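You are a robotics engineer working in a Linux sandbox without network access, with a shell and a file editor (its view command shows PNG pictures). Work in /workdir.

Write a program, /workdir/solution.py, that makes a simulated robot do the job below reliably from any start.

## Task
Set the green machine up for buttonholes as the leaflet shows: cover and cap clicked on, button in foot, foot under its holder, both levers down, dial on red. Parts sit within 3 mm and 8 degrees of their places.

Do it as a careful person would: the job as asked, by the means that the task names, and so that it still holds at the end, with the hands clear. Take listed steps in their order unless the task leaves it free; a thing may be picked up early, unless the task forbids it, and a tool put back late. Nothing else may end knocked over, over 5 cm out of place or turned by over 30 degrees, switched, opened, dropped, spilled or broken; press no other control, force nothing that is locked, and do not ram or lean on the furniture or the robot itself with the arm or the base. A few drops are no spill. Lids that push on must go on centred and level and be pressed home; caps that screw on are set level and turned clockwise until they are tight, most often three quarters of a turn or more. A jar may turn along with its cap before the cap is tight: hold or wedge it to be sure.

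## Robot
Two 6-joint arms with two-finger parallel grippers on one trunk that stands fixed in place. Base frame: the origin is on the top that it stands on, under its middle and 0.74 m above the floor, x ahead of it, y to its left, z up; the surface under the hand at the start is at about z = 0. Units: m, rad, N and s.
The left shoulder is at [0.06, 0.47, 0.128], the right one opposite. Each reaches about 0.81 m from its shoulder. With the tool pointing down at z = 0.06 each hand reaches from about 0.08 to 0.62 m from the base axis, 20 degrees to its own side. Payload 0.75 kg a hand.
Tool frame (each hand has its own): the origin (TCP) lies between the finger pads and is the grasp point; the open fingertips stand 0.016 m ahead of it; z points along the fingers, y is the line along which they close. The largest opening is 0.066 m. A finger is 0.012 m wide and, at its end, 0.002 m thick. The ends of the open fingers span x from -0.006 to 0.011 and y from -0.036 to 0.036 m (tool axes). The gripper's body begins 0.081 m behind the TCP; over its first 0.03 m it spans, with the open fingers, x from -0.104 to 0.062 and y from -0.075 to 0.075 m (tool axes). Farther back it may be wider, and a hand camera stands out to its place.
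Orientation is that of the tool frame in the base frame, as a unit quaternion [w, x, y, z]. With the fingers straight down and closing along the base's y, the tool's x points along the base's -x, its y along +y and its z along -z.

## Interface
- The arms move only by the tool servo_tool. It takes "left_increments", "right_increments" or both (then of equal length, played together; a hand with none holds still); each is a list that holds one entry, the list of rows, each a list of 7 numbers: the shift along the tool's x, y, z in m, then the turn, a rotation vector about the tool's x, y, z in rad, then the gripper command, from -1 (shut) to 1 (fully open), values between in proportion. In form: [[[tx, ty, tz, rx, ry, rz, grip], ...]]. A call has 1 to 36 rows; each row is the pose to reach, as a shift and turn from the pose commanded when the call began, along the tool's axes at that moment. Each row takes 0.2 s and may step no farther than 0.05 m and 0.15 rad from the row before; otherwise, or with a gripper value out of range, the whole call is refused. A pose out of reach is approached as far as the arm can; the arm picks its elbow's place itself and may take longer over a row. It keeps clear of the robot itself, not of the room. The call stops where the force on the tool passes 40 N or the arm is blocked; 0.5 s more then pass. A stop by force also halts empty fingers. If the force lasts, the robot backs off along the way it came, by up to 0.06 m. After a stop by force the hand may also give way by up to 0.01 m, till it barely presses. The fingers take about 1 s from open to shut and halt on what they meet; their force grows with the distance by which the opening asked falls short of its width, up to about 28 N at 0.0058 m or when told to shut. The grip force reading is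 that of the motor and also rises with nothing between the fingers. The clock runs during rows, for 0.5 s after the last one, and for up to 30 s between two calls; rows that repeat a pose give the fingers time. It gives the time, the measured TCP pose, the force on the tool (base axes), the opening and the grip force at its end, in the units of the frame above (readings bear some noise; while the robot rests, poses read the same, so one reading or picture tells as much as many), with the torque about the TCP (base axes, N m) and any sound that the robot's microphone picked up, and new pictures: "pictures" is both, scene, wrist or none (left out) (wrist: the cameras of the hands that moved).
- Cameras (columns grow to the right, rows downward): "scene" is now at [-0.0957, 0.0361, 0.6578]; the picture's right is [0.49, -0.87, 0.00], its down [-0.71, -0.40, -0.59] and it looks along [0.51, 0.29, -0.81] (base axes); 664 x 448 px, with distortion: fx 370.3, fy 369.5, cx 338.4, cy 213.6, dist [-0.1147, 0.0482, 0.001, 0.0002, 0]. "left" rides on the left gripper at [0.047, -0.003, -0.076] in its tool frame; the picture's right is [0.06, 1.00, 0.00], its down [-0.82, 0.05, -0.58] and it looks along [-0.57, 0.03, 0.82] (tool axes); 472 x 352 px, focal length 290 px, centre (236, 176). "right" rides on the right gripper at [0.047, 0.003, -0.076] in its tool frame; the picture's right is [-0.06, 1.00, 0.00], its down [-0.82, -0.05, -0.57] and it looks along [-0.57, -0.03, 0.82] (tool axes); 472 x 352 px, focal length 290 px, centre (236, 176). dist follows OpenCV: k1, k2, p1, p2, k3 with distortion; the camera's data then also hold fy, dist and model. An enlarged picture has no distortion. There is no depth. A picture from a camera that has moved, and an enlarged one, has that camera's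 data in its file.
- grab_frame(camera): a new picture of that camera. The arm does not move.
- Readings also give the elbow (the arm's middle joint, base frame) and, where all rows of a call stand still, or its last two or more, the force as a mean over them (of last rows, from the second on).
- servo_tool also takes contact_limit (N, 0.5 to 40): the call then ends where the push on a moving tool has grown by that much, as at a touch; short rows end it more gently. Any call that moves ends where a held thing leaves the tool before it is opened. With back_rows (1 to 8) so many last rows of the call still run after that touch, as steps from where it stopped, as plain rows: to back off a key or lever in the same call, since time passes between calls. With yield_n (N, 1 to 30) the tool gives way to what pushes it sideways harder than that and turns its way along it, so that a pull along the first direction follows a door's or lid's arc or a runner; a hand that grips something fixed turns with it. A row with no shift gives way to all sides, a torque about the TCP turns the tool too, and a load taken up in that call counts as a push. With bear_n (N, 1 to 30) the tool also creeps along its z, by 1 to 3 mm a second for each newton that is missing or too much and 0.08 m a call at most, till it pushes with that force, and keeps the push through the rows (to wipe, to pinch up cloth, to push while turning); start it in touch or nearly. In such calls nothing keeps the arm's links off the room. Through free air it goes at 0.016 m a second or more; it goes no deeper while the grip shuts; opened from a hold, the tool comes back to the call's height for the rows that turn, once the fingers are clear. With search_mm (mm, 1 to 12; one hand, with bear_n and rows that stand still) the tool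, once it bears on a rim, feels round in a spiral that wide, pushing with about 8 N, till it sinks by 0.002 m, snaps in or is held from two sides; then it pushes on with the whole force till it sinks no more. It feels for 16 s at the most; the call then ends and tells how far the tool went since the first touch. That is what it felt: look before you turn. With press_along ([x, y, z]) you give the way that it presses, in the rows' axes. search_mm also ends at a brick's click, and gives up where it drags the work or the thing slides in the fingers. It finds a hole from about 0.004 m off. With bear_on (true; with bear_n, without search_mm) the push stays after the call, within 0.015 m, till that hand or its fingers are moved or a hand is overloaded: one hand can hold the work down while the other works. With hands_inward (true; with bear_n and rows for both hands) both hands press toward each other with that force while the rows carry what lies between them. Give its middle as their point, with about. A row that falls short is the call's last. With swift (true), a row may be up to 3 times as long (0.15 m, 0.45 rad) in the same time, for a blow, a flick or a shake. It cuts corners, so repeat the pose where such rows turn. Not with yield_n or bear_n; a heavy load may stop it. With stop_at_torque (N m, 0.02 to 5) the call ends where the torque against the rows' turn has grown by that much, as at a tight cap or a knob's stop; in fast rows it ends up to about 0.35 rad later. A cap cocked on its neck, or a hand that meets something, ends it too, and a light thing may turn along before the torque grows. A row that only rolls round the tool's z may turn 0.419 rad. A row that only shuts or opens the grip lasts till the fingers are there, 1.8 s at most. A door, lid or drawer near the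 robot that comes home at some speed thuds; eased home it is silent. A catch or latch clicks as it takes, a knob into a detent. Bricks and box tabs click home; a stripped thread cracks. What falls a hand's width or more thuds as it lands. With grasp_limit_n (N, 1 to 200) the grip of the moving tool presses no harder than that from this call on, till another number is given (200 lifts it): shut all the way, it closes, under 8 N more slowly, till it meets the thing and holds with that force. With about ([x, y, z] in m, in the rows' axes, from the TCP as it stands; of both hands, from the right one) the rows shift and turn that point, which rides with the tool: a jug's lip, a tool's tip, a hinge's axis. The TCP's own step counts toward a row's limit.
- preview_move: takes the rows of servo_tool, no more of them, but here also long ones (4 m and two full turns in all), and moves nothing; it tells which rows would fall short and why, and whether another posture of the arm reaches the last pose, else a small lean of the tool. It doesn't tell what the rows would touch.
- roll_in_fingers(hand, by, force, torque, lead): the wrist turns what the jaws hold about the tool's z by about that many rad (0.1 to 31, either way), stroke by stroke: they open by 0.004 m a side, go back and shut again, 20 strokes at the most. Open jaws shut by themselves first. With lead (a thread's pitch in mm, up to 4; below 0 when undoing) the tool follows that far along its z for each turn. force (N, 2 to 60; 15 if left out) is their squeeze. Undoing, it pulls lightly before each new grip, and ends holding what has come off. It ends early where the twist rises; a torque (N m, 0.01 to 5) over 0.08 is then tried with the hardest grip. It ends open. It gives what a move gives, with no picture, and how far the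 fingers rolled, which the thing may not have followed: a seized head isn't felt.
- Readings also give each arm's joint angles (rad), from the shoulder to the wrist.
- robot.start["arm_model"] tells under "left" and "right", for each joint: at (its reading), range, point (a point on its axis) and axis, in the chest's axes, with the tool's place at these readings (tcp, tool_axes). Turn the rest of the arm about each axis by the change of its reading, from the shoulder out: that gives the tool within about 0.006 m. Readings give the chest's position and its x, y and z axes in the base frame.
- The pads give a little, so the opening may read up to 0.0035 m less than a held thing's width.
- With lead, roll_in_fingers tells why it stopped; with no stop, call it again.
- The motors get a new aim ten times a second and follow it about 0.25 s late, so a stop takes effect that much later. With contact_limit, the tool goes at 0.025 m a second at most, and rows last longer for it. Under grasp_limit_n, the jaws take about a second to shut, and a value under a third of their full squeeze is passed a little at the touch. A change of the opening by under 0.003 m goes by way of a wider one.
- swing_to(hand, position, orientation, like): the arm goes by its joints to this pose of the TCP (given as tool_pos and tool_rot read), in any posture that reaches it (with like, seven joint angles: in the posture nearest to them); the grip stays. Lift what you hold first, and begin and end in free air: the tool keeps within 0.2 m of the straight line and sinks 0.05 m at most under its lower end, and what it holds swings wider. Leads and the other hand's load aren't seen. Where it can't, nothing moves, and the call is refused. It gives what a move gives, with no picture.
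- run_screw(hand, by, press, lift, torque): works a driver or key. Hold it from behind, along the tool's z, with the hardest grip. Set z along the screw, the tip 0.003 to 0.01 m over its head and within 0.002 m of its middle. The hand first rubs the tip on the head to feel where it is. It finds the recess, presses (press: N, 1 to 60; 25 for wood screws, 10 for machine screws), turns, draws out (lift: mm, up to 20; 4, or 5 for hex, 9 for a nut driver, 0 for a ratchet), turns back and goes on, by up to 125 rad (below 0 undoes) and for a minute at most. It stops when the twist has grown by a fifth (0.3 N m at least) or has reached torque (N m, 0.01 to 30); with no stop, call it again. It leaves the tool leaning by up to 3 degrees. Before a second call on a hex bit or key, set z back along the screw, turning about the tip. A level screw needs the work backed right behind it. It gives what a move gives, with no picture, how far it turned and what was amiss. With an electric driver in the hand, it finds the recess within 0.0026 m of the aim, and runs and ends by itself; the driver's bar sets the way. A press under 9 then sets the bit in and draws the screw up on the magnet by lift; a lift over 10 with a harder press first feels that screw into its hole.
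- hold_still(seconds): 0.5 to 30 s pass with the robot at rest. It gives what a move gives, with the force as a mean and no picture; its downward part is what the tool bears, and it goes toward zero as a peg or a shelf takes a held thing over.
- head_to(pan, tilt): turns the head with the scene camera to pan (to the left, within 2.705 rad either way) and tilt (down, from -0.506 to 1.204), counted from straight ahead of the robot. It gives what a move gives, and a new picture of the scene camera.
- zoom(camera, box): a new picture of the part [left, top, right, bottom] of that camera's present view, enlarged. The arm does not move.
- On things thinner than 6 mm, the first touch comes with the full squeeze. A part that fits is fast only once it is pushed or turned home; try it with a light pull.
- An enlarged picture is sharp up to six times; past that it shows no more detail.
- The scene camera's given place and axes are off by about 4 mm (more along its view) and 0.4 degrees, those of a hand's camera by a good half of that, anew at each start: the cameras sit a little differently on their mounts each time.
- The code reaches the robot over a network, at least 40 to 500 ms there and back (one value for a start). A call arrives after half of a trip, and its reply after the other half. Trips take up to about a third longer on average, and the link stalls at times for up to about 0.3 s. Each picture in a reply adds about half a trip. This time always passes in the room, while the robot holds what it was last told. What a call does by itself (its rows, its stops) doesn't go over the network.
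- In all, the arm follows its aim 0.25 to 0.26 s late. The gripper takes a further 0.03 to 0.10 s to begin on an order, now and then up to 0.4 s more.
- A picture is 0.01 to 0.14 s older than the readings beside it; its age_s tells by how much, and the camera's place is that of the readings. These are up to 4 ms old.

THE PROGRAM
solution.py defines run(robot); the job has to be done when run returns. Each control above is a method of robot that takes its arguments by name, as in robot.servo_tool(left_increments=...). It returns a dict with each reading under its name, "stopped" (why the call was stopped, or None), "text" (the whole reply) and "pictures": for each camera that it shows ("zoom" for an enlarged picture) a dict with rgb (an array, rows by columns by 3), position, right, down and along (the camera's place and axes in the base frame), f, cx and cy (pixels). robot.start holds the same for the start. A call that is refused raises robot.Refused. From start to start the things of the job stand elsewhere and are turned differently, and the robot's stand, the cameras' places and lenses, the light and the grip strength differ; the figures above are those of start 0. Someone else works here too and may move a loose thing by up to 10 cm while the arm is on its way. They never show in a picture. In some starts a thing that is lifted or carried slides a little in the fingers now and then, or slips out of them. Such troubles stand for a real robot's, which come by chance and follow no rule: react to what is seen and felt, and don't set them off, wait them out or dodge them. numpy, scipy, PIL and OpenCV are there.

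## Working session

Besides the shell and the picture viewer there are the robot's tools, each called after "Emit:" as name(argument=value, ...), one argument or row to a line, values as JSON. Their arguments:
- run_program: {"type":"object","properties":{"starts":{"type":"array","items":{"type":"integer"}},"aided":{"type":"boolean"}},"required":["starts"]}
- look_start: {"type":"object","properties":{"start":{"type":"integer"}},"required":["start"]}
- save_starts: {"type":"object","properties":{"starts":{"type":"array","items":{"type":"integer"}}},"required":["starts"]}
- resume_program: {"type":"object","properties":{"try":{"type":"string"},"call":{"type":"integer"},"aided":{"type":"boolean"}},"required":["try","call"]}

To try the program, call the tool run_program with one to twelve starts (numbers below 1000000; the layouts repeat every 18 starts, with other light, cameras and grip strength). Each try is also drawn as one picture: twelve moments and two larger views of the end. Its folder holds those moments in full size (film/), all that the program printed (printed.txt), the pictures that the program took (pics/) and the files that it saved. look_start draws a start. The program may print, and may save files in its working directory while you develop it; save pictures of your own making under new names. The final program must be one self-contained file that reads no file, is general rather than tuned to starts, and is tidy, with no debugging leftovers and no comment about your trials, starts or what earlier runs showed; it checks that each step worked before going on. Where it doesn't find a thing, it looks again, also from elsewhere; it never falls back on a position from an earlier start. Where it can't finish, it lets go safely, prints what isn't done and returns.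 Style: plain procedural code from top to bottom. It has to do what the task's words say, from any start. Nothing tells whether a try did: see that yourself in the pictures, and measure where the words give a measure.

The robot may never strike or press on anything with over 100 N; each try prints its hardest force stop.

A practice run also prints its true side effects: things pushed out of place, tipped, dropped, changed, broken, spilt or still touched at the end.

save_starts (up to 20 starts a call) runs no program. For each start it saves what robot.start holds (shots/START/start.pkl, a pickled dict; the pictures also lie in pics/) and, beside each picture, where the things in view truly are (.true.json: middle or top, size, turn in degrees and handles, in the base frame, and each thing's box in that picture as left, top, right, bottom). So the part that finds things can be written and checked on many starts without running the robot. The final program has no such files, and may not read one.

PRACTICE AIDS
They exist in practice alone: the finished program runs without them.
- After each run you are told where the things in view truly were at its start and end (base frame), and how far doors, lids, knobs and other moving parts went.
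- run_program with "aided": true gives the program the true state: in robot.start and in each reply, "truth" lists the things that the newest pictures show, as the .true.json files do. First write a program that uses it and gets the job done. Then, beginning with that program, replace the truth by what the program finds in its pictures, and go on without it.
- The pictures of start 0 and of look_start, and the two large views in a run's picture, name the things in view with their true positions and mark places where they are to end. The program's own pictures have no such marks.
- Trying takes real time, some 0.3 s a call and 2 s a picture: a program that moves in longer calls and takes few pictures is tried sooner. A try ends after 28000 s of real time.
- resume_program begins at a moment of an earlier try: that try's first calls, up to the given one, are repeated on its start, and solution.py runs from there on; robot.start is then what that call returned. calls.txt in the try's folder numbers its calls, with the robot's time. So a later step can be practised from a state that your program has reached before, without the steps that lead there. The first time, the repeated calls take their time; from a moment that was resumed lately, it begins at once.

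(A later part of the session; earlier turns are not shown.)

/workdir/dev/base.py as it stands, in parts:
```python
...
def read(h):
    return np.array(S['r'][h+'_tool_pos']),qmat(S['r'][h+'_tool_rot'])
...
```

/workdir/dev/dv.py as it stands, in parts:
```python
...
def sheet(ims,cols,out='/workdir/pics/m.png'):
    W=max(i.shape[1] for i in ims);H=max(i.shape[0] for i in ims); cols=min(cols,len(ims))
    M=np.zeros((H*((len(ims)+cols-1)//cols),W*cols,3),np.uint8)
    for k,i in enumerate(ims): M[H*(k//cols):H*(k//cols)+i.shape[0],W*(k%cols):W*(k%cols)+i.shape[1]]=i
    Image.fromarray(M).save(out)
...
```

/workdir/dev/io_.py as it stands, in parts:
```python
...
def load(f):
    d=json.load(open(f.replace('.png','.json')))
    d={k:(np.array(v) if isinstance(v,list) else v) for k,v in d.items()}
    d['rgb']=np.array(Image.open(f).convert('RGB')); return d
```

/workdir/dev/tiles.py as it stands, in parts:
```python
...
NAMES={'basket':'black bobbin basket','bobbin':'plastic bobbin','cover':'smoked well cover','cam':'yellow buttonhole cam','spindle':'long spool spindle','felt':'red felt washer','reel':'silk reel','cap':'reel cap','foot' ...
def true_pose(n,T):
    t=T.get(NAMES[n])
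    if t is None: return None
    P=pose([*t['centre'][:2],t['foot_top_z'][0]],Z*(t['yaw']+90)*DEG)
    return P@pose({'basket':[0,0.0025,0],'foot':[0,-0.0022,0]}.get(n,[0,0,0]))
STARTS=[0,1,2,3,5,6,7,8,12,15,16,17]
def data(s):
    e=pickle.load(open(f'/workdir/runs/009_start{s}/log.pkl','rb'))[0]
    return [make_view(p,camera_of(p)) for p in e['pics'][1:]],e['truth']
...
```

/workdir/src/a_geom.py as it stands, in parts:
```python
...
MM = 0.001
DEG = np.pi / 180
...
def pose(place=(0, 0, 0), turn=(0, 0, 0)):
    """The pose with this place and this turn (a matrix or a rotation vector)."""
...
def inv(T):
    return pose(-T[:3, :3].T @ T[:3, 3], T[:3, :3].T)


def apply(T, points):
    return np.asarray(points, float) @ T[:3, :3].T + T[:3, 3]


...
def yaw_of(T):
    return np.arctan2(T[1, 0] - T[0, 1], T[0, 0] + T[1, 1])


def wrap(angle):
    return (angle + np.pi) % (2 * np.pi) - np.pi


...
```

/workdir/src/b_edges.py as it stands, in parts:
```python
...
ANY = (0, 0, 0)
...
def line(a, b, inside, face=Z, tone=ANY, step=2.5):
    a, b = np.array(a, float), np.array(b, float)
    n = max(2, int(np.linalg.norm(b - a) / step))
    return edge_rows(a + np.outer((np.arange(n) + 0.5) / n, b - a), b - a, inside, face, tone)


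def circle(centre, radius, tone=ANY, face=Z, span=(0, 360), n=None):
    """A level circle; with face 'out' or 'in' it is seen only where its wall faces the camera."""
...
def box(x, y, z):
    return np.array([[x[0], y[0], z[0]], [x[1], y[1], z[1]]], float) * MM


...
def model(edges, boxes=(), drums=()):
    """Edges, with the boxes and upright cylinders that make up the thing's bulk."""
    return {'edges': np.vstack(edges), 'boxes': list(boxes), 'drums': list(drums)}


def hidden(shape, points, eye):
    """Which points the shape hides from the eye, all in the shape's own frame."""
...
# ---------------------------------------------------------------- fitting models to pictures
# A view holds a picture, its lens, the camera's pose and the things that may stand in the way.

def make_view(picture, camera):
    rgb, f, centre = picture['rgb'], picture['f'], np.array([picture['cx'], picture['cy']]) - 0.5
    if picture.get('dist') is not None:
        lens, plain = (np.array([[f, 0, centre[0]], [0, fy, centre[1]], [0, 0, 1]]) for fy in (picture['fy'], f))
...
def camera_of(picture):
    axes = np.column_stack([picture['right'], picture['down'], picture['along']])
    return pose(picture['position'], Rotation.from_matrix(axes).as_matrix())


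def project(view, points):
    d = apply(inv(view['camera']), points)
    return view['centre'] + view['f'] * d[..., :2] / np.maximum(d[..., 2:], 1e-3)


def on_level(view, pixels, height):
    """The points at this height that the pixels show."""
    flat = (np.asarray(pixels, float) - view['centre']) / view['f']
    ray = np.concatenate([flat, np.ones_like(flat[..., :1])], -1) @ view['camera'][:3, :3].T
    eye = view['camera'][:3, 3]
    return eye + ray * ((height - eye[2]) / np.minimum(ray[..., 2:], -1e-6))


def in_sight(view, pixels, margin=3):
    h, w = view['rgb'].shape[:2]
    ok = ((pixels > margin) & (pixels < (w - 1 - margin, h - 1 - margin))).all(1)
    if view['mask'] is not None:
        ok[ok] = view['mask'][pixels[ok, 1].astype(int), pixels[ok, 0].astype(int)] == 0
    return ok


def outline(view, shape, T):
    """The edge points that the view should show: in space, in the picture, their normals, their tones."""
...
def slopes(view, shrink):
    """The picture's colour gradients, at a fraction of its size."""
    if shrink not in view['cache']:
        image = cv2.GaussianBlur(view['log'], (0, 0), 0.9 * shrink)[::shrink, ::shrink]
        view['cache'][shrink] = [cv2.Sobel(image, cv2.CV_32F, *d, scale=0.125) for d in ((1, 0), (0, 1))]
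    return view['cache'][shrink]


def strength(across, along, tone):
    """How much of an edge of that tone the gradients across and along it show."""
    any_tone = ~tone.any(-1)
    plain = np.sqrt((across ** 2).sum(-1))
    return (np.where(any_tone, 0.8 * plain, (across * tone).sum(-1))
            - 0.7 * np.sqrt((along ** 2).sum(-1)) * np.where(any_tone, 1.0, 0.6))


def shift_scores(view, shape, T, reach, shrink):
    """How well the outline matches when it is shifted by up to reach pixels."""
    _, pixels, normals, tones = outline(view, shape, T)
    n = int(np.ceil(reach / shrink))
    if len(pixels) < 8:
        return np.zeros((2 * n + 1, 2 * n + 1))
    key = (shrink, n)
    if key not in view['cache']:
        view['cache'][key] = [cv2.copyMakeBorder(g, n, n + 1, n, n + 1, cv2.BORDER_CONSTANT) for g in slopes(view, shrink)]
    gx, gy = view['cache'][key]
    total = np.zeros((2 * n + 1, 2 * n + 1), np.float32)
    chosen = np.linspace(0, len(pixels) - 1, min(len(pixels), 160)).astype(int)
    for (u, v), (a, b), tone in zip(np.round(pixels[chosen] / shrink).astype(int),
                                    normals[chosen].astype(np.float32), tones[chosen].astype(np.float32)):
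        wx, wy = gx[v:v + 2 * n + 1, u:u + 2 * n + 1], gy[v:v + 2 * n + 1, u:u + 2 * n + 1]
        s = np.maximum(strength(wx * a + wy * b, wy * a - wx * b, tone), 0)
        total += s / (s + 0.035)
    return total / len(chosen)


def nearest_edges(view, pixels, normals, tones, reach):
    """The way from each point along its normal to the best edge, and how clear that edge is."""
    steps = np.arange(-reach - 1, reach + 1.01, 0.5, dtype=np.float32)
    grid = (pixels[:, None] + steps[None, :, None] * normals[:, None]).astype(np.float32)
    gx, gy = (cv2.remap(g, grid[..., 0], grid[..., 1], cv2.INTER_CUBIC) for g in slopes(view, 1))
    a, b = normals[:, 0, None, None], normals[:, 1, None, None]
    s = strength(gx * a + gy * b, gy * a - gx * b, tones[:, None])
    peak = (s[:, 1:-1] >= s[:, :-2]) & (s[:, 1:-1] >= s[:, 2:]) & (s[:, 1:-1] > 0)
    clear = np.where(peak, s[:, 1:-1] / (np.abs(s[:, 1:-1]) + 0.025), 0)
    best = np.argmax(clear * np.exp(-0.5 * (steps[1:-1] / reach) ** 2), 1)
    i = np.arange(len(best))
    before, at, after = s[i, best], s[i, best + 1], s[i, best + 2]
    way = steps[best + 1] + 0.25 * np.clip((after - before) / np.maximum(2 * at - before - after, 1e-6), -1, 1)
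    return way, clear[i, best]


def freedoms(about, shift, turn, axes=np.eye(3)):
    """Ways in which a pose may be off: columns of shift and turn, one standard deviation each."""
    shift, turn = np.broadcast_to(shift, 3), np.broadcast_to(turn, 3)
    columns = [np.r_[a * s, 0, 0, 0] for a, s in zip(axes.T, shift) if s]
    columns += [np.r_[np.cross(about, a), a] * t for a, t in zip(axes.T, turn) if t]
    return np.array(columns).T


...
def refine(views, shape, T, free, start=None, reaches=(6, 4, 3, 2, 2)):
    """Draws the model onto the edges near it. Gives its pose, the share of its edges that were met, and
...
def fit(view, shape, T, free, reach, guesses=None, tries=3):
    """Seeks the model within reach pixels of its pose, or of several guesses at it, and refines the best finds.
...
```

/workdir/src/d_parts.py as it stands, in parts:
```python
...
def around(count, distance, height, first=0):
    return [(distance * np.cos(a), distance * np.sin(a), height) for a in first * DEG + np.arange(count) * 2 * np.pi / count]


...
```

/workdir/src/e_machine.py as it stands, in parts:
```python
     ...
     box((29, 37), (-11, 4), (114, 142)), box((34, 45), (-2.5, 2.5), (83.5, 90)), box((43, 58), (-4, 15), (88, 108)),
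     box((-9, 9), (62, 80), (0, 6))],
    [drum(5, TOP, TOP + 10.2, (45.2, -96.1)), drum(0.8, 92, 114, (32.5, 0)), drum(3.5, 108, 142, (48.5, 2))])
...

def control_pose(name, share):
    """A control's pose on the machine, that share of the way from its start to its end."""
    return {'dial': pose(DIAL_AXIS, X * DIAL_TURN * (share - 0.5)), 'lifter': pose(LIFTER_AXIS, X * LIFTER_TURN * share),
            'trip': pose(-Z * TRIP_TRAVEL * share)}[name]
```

```bash
cd /workdir && python - <<'E'
import re
s=open('src/b_edges.py').read()
a=s.index('def shift_scores'); b=s.index('def nearest_edges')
s=s[:a]+'''def response(view, shrink, way, tone):
    """Where the picture has an edge of that tone whose normal points that many steps round; with a blank rim."""
    key = (shrink, way if any(tone) else way % (WAYS // 2), tone)
    if key not in view['cache']:
        gx, gy = slopes(view, shrink)
        a, b = np.float32([np.cos(way * 2 * np.pi / WAYS), np.sin(way * 2 * np.pi / WAYS)])
        s = np.maximum(strength(gx * a + gy * b, gy * a - gx * b, np.float32(tone)), 0).astype(np.float32)
        if view['mask'] is not None:
            s[view['mask'][::shrink, ::shrink] > 0] = 0
        view['cache'][key] = np.pad(s / (s + 0.035), RIM + 1)
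    return view['cache'][key]


def shift_scores(view, shape, T, reach, shrink):
    """How well the outline matches when it is shifted by up to reach pixels."""
    _, pixels, normals, tones = outline(view, shape, T)
    n = min(int(np.ceil(reach / shrink)), RIM)
    total = np.zeros((2 * n + 1, 2 * n + 1), np.float32)
    if len(pixels) < 8:
        return total
    chosen = np.linspace(0, len(pixels) - 1, min(len(pixels), 160)).astype(int)
    corners = np.round(pixels[chosen] / shrink).astype(int) + RIM + 1 - n
    ways = np.round(np.arctan2(normals[chosen, 1], normals[chosen, 0]) / (2 * np.pi) * WAYS).astype(int) % WAYS
    for (u, v), way, tone in zip(corners.tolist(), ways.tolist(), tones[chosen].tolist()):
        total += response(view, shrink, way, tuple(tone))[v:v + 2 * n + 1, u:u + 2 * n + 1]
    return total / len(chosen)


'''+s[b:]
s=s.replace('''# A view holds a picture, its lens, the camera's pose and the things that may stand in the way.
''','''# A view holds a picture, its lens, the camera's pose and the things that may stand in the way.

WAYS, RIM = 24, 64

''')
open('src/b_edges.py','w').write(s)
s=open('src/e_machine.py').read()
s=s.replace('''

def control_pose''','''SHAPES['leaflet'] = model(
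    [line((-96, y, 2), (56, y, 265), (0, -y, 0), ANY, ANY, 8) for y in (-210, 210)]
    + [line((-96, -205, 2), (-96, 205, 2), Z, ANY, ANY, 8), line((56, -205, 265), (56, 205, 265), -Z, ANY, ANY, 8)],
    [box((-96 + z * 0.574, 96), (-210, 210), (z - 12, z + 12)) for z in range(12, 265, 24)])


def control_pose''')
open('src/e_machine.py','w').write(s)
E
cat > src/f_survey.py <<'E'


# ---------------------------------------------------------------- finding things anywhere in a picture

PARTS = ['cam', 'reel', 'bobbin', 'spindle', 'basket', 'foot', 'button', 'felt', 'cap', 'cover']
LEVEL = {'felt': 14 * MM, 'button': 14 * MM}
TURNS = {'cam': 24, 'bobbin': 3, 'basket': 16, 'foot': 90, 'cover': 60, 'button': 3, 'rest': 120}
SYMMETRY = {'bobbin': 6, 'button': 4}


def level_freedoms(T, shift, turn):
    return freedoms(T[:3, 3], (shift, shift, 0), (0, 0, turn))


def scan(view, shape, level, turns, allowed, shrink=2):
    """Upright poses on that level at which the model's outline shows in the view, with their scores."""
    h, w = view['rgb'].shape[:2]
    columns, rows = round(w / 220), round(h / 220)
    finds = []
    for cell in np.ndindex(columns, rows):
        middle = (np.array(cell) + 0.5) * (w / columns, h / rows)
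        place = on_level(view, middle, level)
        for turn in turns:
            scores = shift_scores(view, shape, pose(place, Z * turn), max(w / columns, h / rows) / 2 + 4, shrink)
            for _ in range(3):
                _, score, _, (u, v) = cv2.minMaxLoc(scores)
                there = on_level(view, middle + (np.array([u, v]) - len(scores) // 2) * shrink, level)
                if score > 0 and allowed(there):
                    finds.append((score, pose(there, Z * turn), view))
                cv2.circle(scores, (u, v), 8, 0, -1)
    return finds


def shown(views, shape, T):
    """The share of the model's outline that lies in plain sight, in the view that shows the most of it."""
    whole = len(outline({**views[0], 'screens': [], 'mask': None, 'f': 1.0}, shape, T)[0])
    return max(len(outline(view, shape, T)[0]) for view in views) / max(whole, 1)


def best_find(views, shape, finds, turn, count=12):
    """Refines the most promising of the finds. Gives the best pose and how well it fits."""
    best, tried = (None, 0.0), []
    for _, T, view in sorted(finds, key=lambda find: -find[0]):
        if sum(np.linalg.norm(T[:3, 3] - place) < 0.01 for place in tried) < 3 and shown([view], shape, T) > 0.3:
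            tried.append(T[:3, 3])
            T = fit(view, shape, T, level_freedoms(T, 0.005, turn), 10, tries=1)[0]
            T, met, _ = refine(views, shape, T, level_freedoms(T, 0.002, turn / 2), None, (3, 2, 2))
            best = max(best, (T, met * np.sqrt(min(1, shown(views, shape, T) / 0.85))), key=lambda find: find[1])
        if len(tried) == count:
            break
    return best


def seek(views, name, things):
    """Where a loose thing stands, wherever that is in the views; the known things are left aside."""
    others = [(SHAPES[other], T) for other, T in things.items() if other != name]
    for view in views:
        view['screens'] = others

    def allowed(place):
        return -0.05 < place[0] < 0.62 and -0.2 < place[1] < 0.62 and not any(
            other not in ('cover', 'rest', name) and np.linalg.norm((place - T[:3, 3])[:2]) < 0.012 for other, T in things.items())

    step = 2 * np.pi / SYMMETRY.get(name, 1) / TURNS.get(name, 1)
    turns = step * np.arange(TURNS.get(name, 1))
    finds = [find for view in views for find in scan(view, SHAPES[name], LEVEL.get(name, 0.0), turns, allowed)]
    return best_find(views, SHAPES[name], finds, step if name in TURNS else 0)
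E
cd dev && cat > sv.py <<'E'
from tiles import *
import time
cams=pickle.load(open('scenecams.pkl','rb'))
for s in map(int,sys.argv[1:]) if sys.argv[1:] else STARTS:
    vs,T=data(s); things={}
    off={4:(.05,.05),5:(.05,.05),10:(.05,.05),16:(.05,0)}.get(s,(0,0))
    things['machine']=pose([.3038+off[0],.0321+off[1],0])
    if true_pose('leaflet',T) is not None: things['leaflet']=true_pose('leaflet',T)
    out=f'{s}:'
    t=time.time()
    for n in PARTS+['rest']:
        P,m=seek(vs[:4],n,things)
        tp=true_pose(n,T)
        if P is not None and m>0.4: things[n]=P
        if P is None or tp is None: out+=f' {n}:{m:.2f}[none]'; continue
        d=np.linalg.norm((P-tp)[:2,3])*1000; a=wrap(yaw_of(P)-yaw_of(tp))/DEG
        out+=f' {n}:{m:.2f}'+(f'[{d:.0f}mm]' if d>12 else '')+(f'[{a:.0f}deg]' if abs(a)>6 and n in('cam','basket','foot','cover','rest') else '')
    print(out,f'{time.time()-t:.0f}s',flush=True)
E
(python sv.py 0 1 2 3 5 6 > /tmp/a.txt 2>&1 &  python sv.py 7 8 12 15 16 17 > /tmp/b.txt 2>&1; wait); cat /tmp/a.txt /tmp/b.txt
```

```text
0: cam:0.53[172deg] reel:0.67 bobbin:0.84 spindle:0.75 basket:0.81 foot:0.79 button:0.65 felt:0.70[207mm] cap:0.72 cover:0.81[417mm][-171deg] rest:0.49 72s
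1: cam:0.77 reel:0.60 bobbin:0.84 spindle:0.79 basket:0.69[-131deg] foot:0.38[302mm][18deg] button:0.66 felt:0.65[178mm] cap:0.69 cover:0.85[219mm][160deg] rest:0.50 58s
2: cam:0.44[294mm][44deg] reel:0.63 bobbin:0.79 spindle:0.81 basket:0.69[-28deg] foot:0.82 button:0.66 felt:0.65 cap:0.68 cover:0.86[283mm][-112deg] rest:0.67[141mm][-177deg] 61s
3: cam:0.73 reel:0.62 bobbin:0.80 spindle:0.91 basket:0.76[106deg] foot:0.80 button:0.70 felt:0.70 cap:0.74 cover:0.82 rest:0.28[127mm][18deg] 65s
5: cam:0.71 reel:0.64 bobbin:0.77 spindle:0.85 basket:0.74[38deg] foot:0.81 button:0.61 felt:0.75 cap:0.73 cover:0.78[495mm][-147deg] rest:0.43[34mm] 62s
6: cam:0.76 reel:0.63 bobbin:0.81 spindle:0.80 basket:0.68[13deg] foot:0.73 button:0.63 felt:0.67 cap:0.82[201mm] cover:0.87 rest:0.42[83mm] 71s
7: cam:0.74 reel:0.59 bobbin:0.87 spindle:0.77 basket:0.77[-137deg] foot:0.81 button:0.65 felt:0.79[338mm] cap:0.73 cover:0.86[519mm][127deg] rest:0.55 78s
8: cam:0.69 reel:0.62 bobbin:0.84 spindle:0.86 basket:0.74 foot:0.38[278mm][-105deg] button:0.65 felt:0.65 cap:0.70 cover:0.77[271mm][9deg] rest:0.53[199mm][-170deg] 68s
12: cam:0.72 reel:0.66 bobbin:0.86 spindle:0.84 basket:0.80[-19deg] foot:0.82 button:0.62 felt:0.69 cap:0.76 cover:0.90[521mm][-99deg] rest:0.69[157mm][176deg] 61s
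15: cam:0.50[100deg] reel:0.66 bobbin:0.86 spindle:0.69[none] basket:0.69[123deg] foot:0.79 button:0.68 felt:0.59 cap:0.79[289mm] cover:0.95[411mm][157deg] rest:0.39[244mm][-98deg] 71s
16: cam:0.76 reel:0.66 bobbin:0.80 spindle:0.87 basket:0.66[-67deg] foot:0.25[305mm][-76deg] button:0.75[288mm] felt:0.63 cap:0.67 cover:0.87 rest:0.49[96mm][-90deg] 65s
17: cam:0.64 reel:0.65 bobbin:0.82 spindle:0.87 basket:0.73 foot:0.80 button:0.64 felt:0.69 cap:0.72 cover:0.76 rest:0.45[16mm] 64s
```

```bash
cd /workdir/dev && cat > v2.py <<'E'
from tiles import *
ims=[]
for s in STARTS:
    vs,T=data(s); row=[]
    for n in PARTS+['rest']:
        P=true_pose(n,T)
        if P is None: row.append(np.zeros((110,110,3),np.uint8)); continue
        c=P[:3,3]+[0,0,{'spindle':.04,'reel':.027}.get(n,.005)]
        v=max(vs[:4],key=lambda v:min(*project(v,c),*(np.array([664,447])-project(v,c))))
        k=2 if n in('foot','rest') else 1.3 if n in('spindle','cover') else 1
        im=cv2.getRectSubPix(v['rgb'],(int(110*k),int(110*k)),tuple(map(float,project(v,c))))
        row.append(cv2.resize(im,(110,110),interpolation=cv2.INTER_AREA))
    ims+=row
sheet(ims,11)
E
python v2.py
```

```text
(no output)
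```

View /workdir/pics/m.png

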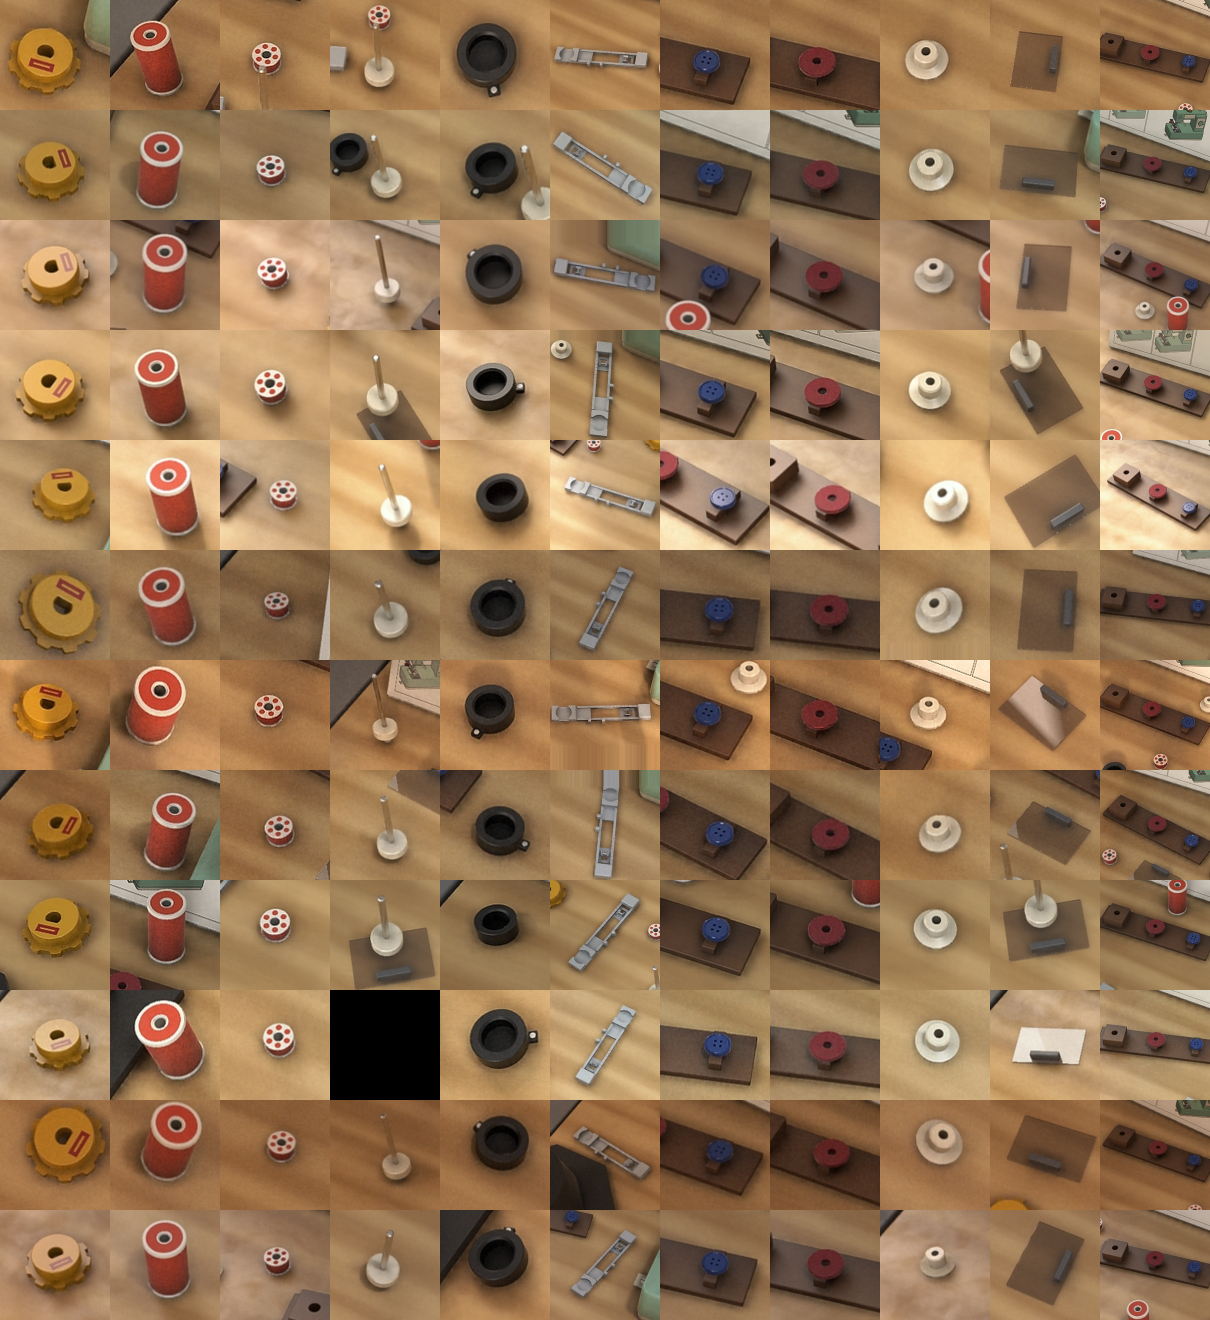

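```bash
cd /workdir && cat > src/f_survey.py <<'E'


# ---------------------------------------------------------------- finding things anywhere in a picture

PARTS = ['basket', 'bobbin', 'cover', 'cam', 'spindle', 'felt', 'reel', 'cap', 'foot', 'button']
LEVEL = {'felt': 14 * MM, 'button': 14 * MM}
SYMMETRY = {'bobbin': 6, 'button': 4, 'spindle': 0, 'felt': 0, 'reel': 0, 'cap': 0}
SCAN_TURNS = {'cam': 18, 'bobbin': 2, 'foot': 90, 'cover': 48}


def level_freedoms(T, shift, turn):
    return freedoms(T[:3, 3], (shift, shift, 0), (0, 0, turn))


def lens(view):
    return np.array([[view['f'], 0, view['centre'][0]], [0, view['f'], view['centre'][1]], [0, 0, 1]])


def stitched(wide, tiles):
    """One large view out of enlarged parts of a view."""
    f = tiles[0]['f']
    rims = np.vstack([(np.array([(0, 0), t['rgb'].shape[1::-1]]) - t['centre']) * f / t['f'] for t in tiles])
    centre, size = -rims.min(0), np.ptp(rims, axis=0).astype(int)
    rgb = np.zeros((size[1], size[0], 3), np.uint8)
    for view in [wide] + tiles[::-1]:
        change = lens({'f': f, 'centre': centre}) @ np.linalg.inv(lens(view))
        cv2.warpAffine(view['rgb'], change[:2], size, rgb, cv2.INTER_CUBIC, cv2.BORDER_TRANSPARENT)
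    return make_view({'rgb': rgb, 'f': f, 'cx': centre[0] + 0.5, 'cy': centre[1] + 0.5}, wide['camera'])


def corners(shape):
    """The corner points of each of a shape's solids."""
    ring = np.array(around(12, 1, 0))
    return ([np.array(np.meshgrid(*b.T)).reshape(3, -1).T for b in shape['boxes']]
            + [np.vstack([ring * r + (x, y, z) for z in heights]) for x, y, r, *heights in shape['drums']])


def covered(view, things, grow=3):
    """The pixels that these things (pairs of shape and pose) take up."""
    mask = np.zeros(view['rgb'].shape[:2], np.uint8)
    for shape, T in things:
        for points in corners(shape):
            points = apply(T, points)
            if apply(inv(view['camera']), points)[:, 2].min() > 0.005:
                cv2.fillConvexPoly(mask, cv2.convexHull(np.round(project(view, points)).astype(np.int32)), 1)
    return cv2.dilate(mask, np.ones((2 * grow + 1,) * 2, np.uint8))


def scan(view, shape, level, turns, allowed, shrink=2):
    """Upright poses on that level at which the model's outline shows in the view, with their scores."""
    h, w = view['rgb'].shape[:2]
    columns, rows = round(w / 220), round(h / 220)
    size = np.array([w / columns, h / rows])
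    finds = []
    for cell in np.ndindex(columns, rows):
        middle = (np.array(cell) + 0.5) * size
        if not any(allowed(p) for p in on_level(view, middle + size * (np.array(list(np.ndindex(3, 3))) - 1) / 2, level)):
            continue
        for turn in turns:
            scores = shift_scores({**view, 'mask': None}, shape, pose(on_level(view, middle, level), Z * turn), size.max() / 2 + 4, shrink)
            for _ in range(3):
                _, score, _, (u, v) = cv2.minMaxLoc(scores)
                there = on_level(view, middle + (np.array([u, v]) - len(scores) // 2) * shrink, level)
                if score > 0.1 and allowed(there):
                    finds.append((score, pose(there, Z * turn)))
                cv2.circle(scores, (u, v), 8, 0, -1)
    return finds


def shown(view, shape, T):
    """The share of the model's outline that lies in plain sight."""
    whole = outline({**view, 'screens': [], 'mask': None, 'f': 1.0, 'centre': np.array([50, 50])}, shape, T)[0]
    return len(outline(view, shape, T)[0]) / max(len(whole), 1)


def best_turn(view, shape, T, count):
    """The pose turned about its upright axis to where it fits best."""
    turns = [T @ pose(turn=Z * a) for a in np.arange(count) * 2 * np.pi / count]
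    return max(turns, key=lambda turn: shift_scores(view, shape, turn, 1, 1).max())


def best_find(view, name, finds, count=8):
    """Refines the most promising of the finds. Gives the best pose and how well it fits."""
    shape, turn = SHAPES[name], 0.08 * (SYMMETRY.get(name, 1) > 0)
    best, tried = (None, 0.0), []
    for _, T in sorted(finds, key=lambda find: -find[0]):
        if sum(np.linalg.norm(T[:3, 3] - place) < 0.01 for place in tried) < 2 and shown(view, shape, T) > 0.3:
            tried.append(T[:3, 3])
            T = fit(view, shape, T, level_freedoms(T, 0.005, turn), 10, tries=1)[0]
            if turn:
                T = best_turn(view, shape, T, 72 if name not in ('foot', 'cover') else 2)
            T, met, _ = refine([view], shape, T, level_freedoms(T, 0.002, turn), None, (3, 2, 2))
            best = max(best, (T, met * np.sqrt(min(1, shown(view, shape, T) / 0.85))), key=lambda find: find[1])
        if len(tried) == count:
            break
    return best


def on_table(place):
    return -0.03 < place[0] < 0.62 and -0.2 < place[1] < 0.6


def seek(view, name, allowed=on_table):
    """Where a loose thing stands, wherever that is in the part of the view that isn't masked."""
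    count = SCAN_TURNS.get(name, 1)
    turns = np.arange(count) * 2 * np.pi / max(SYMMETRY.get(name, 1), 1) / count
    return best_find(view, name, scan(view, SHAPES[name], LEVEL.get(name, 0.0), turns, allowed))
E
cd dev && cat >> tiles.py <<'E'
def mosaic(s):
    e=pickle.load(open(f'/workdir/runs/009_start{s}/log.pkl','rb'))[0]
    vs=[make_view(p,camera_of(p)) for p in e['pics']]
    return vs[0],stitched(vs[0],vs[1:]),e['truth']
def machine_true(s):
    off={4:(.05,.05),5:(.05,.05),10:(.05,.05),16:(.05,0)}.get(s,(0,0))
    return pose([.3038+off[0],.0321+off[1],0])
E
cat > sv.py <<'E'
from tiles import *
import time
cv2.setNumThreads(1)
for s in map(int,sys.argv[1:]) if sys.argv[1:] else STARTS:
    w,v,T=mosaic(s); things={}
    things['machine']=machine_true(s)
    if true_pose('leaflet',T) is not None: things['leaflet']=true_pose('leaflet',T)
    out=f'{s}:'
    t=time.time()
    v['mask']=covered(v,[(SHAPES[n],P) for n,P in things.items()],5)
    for k in list(v['cache']): del v['cache'][k]
    for n in PARTS:
        sh=SHAPES[n]
        count = SCAN_TURNS.get(n, 1)
        turns = np.arange(count) * 2 * np.pi / max(SYMMETRY.get(n, 1), 1) / count
        F=scan(v,sh,LEVEL.get(n,0.0),turns,on_table)
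        tp=true_pose(n,T)
        near=lambda f: tp is not None and np.linalg.norm((f[1]-tp)[:2,3])<0.015
        P,m=best_find(v,n,[f for f in F if near(f)]); P2,m2=best_find(v,n,[f for f in F if not near(f)])
        who=[k for k in NAMES if P2 is not None and true_pose(k,T) is not None and np.linalg.norm((true_pose(k,T)-P2)[:2,3])<0.03]
        a=wrap(yaw_of(P)-yaw_of(tp))/DEG if P is not None else 0
        out+=f" {n[:4]}:{m*100:.0f}/{m2*100:.0f}{who[0][:3] if who and m2>m-.15 else ''}"+(f'[{a:.0f}deg]' if abs(a)>6 and n in('cam','basket','foot','cover','rest') else '')
    print(out,f'{time.time()-t:.0f}s',flush=True)
    if len(sys.argv)==2: Image.fromarray(np.where(v['mask'][...,None]>0,v['rgb']//2,v['rgb'])).save('../pics/m.png')
E
export OMP_NUM_THREADS=1; (python sv.py 0 1 2 3 5 6 > /tmp/a.txt 2>&1 &  python sv.py 7 8 12 15 17 > /tmp/b.txt 2>&1; python sv.py 16 >>/tmp/b.txt; wait); cat /tmp/a.txt /tmp/b.txt
```

```text
0: bask:78/54 bobb:83/39 cove:76/63but cam:75/75cam spin:79/47 felt:66/67 reel:67/67ree cap:70/55but foot:79/57 butt:65/56bob 51s
7: bask:75/49[-143deg] bobb:87/32 cove:90/69 cam:75/50 spin:77/49 felt:67/68cap reel:59/59ree cap:74/54 foot:80/65 butt:64/53cap 80s
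8: bask:74/53 bobb:83/33 cove:86/70 cam:70/51 spin:87/56 felt:62/62ree reel:62/38 cap:71/57bob foot:86/63 butt:61/52bob 44s
12: bask:79/48 bobb:84/39 cove:72/69fel cam:72/55 spin:86/57 felt:71/64bob reel:42/39fel cap:75/61bob foot:84/56 butt:63/54bob 43s
15: bask:77/49 bobb:85/35 cove:73/58but cam:61/45[13deg] spin:0/63 felt:64/58ree reel:66/37 cap:71/50 foot:79/56 butt:68/54bob 40s
17: bask:70/45 bobb:81/43 cove:76/61 cam:62/44[-15deg] spin:88/58 felt:67/62ree reel:66/31 cap:72/50 foot:79/54 butt:64/48 41s
16: bask:70/51 bobb:80/34 cove:87/59 cam:77/45 spin:84/63 felt:63/56bob reel:60/37 cap:67/53but foot:75/53 butt:60/51bob 48s
```

View /workdir/pics/m.png

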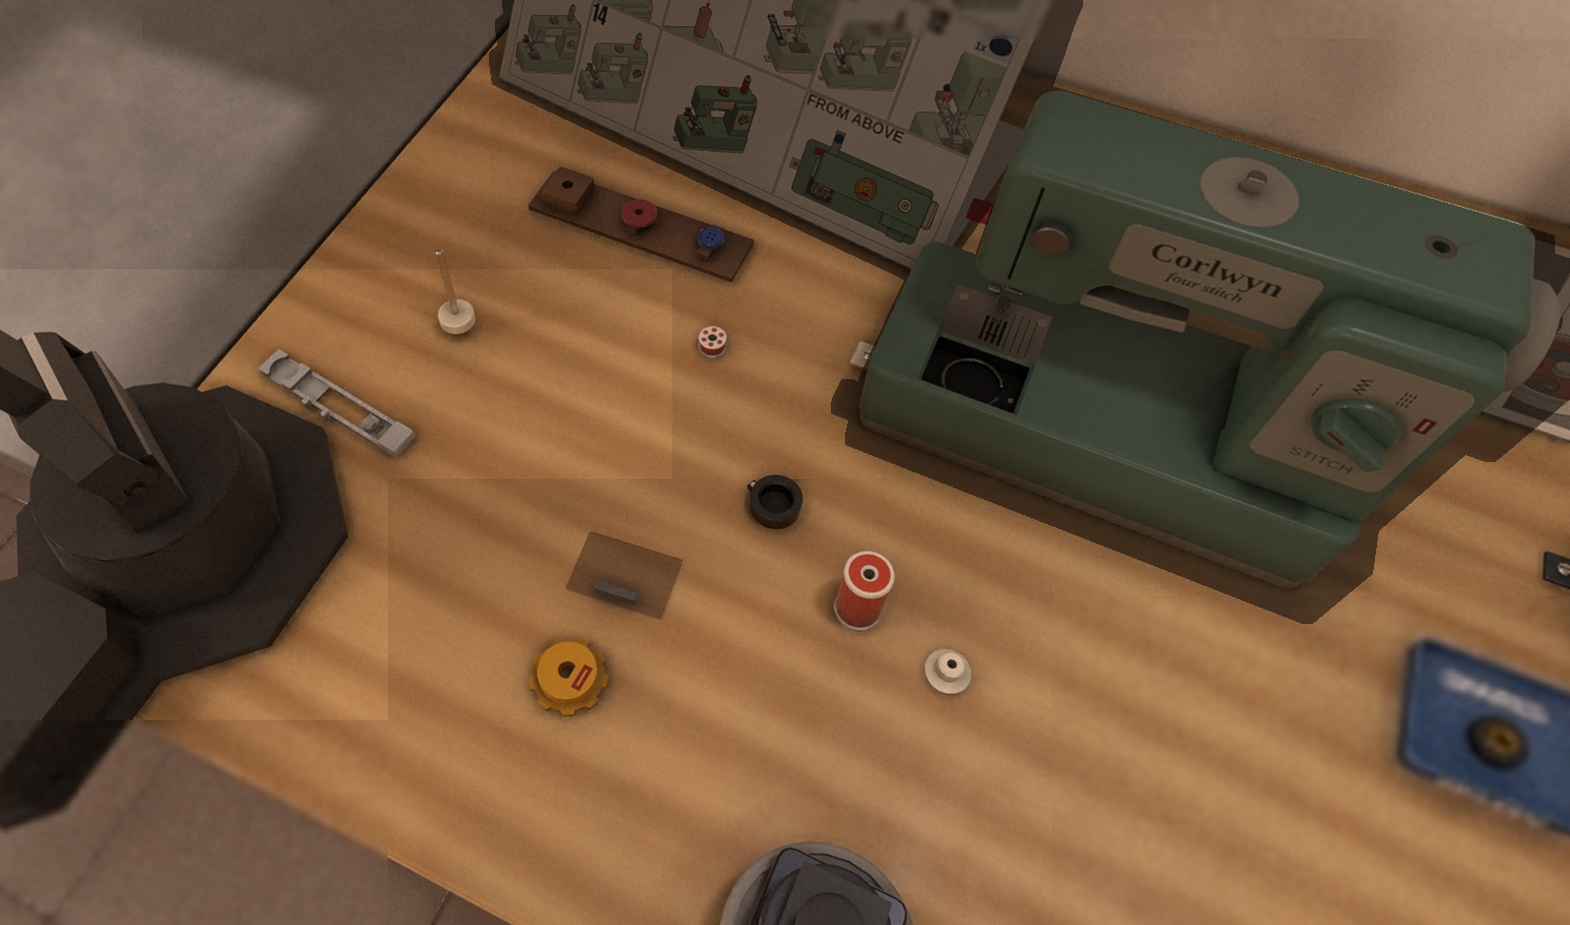

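```bash
cd /workdir && sed -i 's/box((-9, 9), (62, 80), (0, 6))/box((24, 46), (62, 80), (0, 6))/' src/e_machine.py && cd dev && free -m | head -2 && cat /sys/fs/cgroup/memory.max; cat > col.py <<'E'
from tiles import *
PT={'basket':around(8,14.7,14),'bobbin':around(6,6.73,12,30),'cover':[(-16.2,y,11) for y in(-9,-3,3,9)],'cam':around(8,17.7,10),'spindle':around(8,9,20.6),
'felt':around(8,9,4),'reel':around(8,9,54),'cap':around(8,11.5,2.8),'foot':[(x,y,z) for x,z in((-57,9),(24,2.9),(49,2.9)) for y in(-4,4)],'button':around(8,6,4.5)}
R={n:[] for n in PT}
cams=pickle.load(open('scenecams.pkl','rb'))
for s in STARTS:
    w,v,T=mosaic(s); v['camera']=cams[s]
    g=np.stack(np.meshgrid(np.arange(0.1,0.42,.02),np.arange(0.1,0.5,.02),[0]),-1).reshape(-1,3)
    px=project(v,g); px=px[in_sight(v,px)].astype(int); ref=np.median(v['log'][px[:,1],px[:,0]],0)
    for n in PT:
        P=true_pose(n,T)
        if P is None: continue
        P=refine([v],SHAPES[n],P,level_freedoms(P,.001,0))[0]
        pts=np.array(PT[n])*MM; pts=pts[~hidden(SHAPES[n],pts.copy(),apply(inv(P),v['camera'][:3,3]))]
        px=np.round(project(v,apply(P,pts))).astype(int); c=np.median(v['log'][px[:,1],px[:,0]],0)-ref
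        R[n].append([c[1],c[0]-c[1],c[2]-c[1]])
for n in R: r=np.array(R[n]); print(n,r.mean(0).round(2),r.min(0).round(2),r.max(0).round(2))
E
python col.py
```

```text
               total        used        free      shared  buff/cache   available
Mem:            3984         346        3549          13         306        3638
basket [-0.66 -0.17  0.28] [-0.86 -0.22  0.24] [-0.08 -0.13  0.32]
bobbin [-0.51  0.51  0.12] [-0.73  0.38  0.07] [-0.36  0.57  0.16]
cover [-0.3  -0.18  0.3 ] [-0.39 -0.2   0.23] [-0.17 -0.14  0.36]
cam [-0.29  0.13 -0.64] [-0.49  0.08 -0.75] [-0.12  0.18 -0.53]
spindle [ 0.33 -0.15  0.21] [ 0.26 -0.17  0.17] [ 0.38 -0.12  0.26]
felt [-0.73  0.42  0.35] [-0.93  0.34  0.3 ] [-0.58  0.49  0.4 ]
reel [-0.45  0.55  0.11] [-0.55  0.5   0.05] [-0.35  0.6   0.16]
cap [ 0.28 -0.14  0.2 ] [ 0.13 -0.17  0.11] [ 0.46 -0.09  0.24]
foot [ 0.1  -0.2   0.31] [-0.11 -0.23  0.27] [ 0.23 -0.18  0.37]
button [-0.53 -0.35  0.68] [-0.72 -0.41  0.44] [-0.04 -0.19  0.75]cat: /sys/fs/cgroup/memory.max: No such file or directory
```

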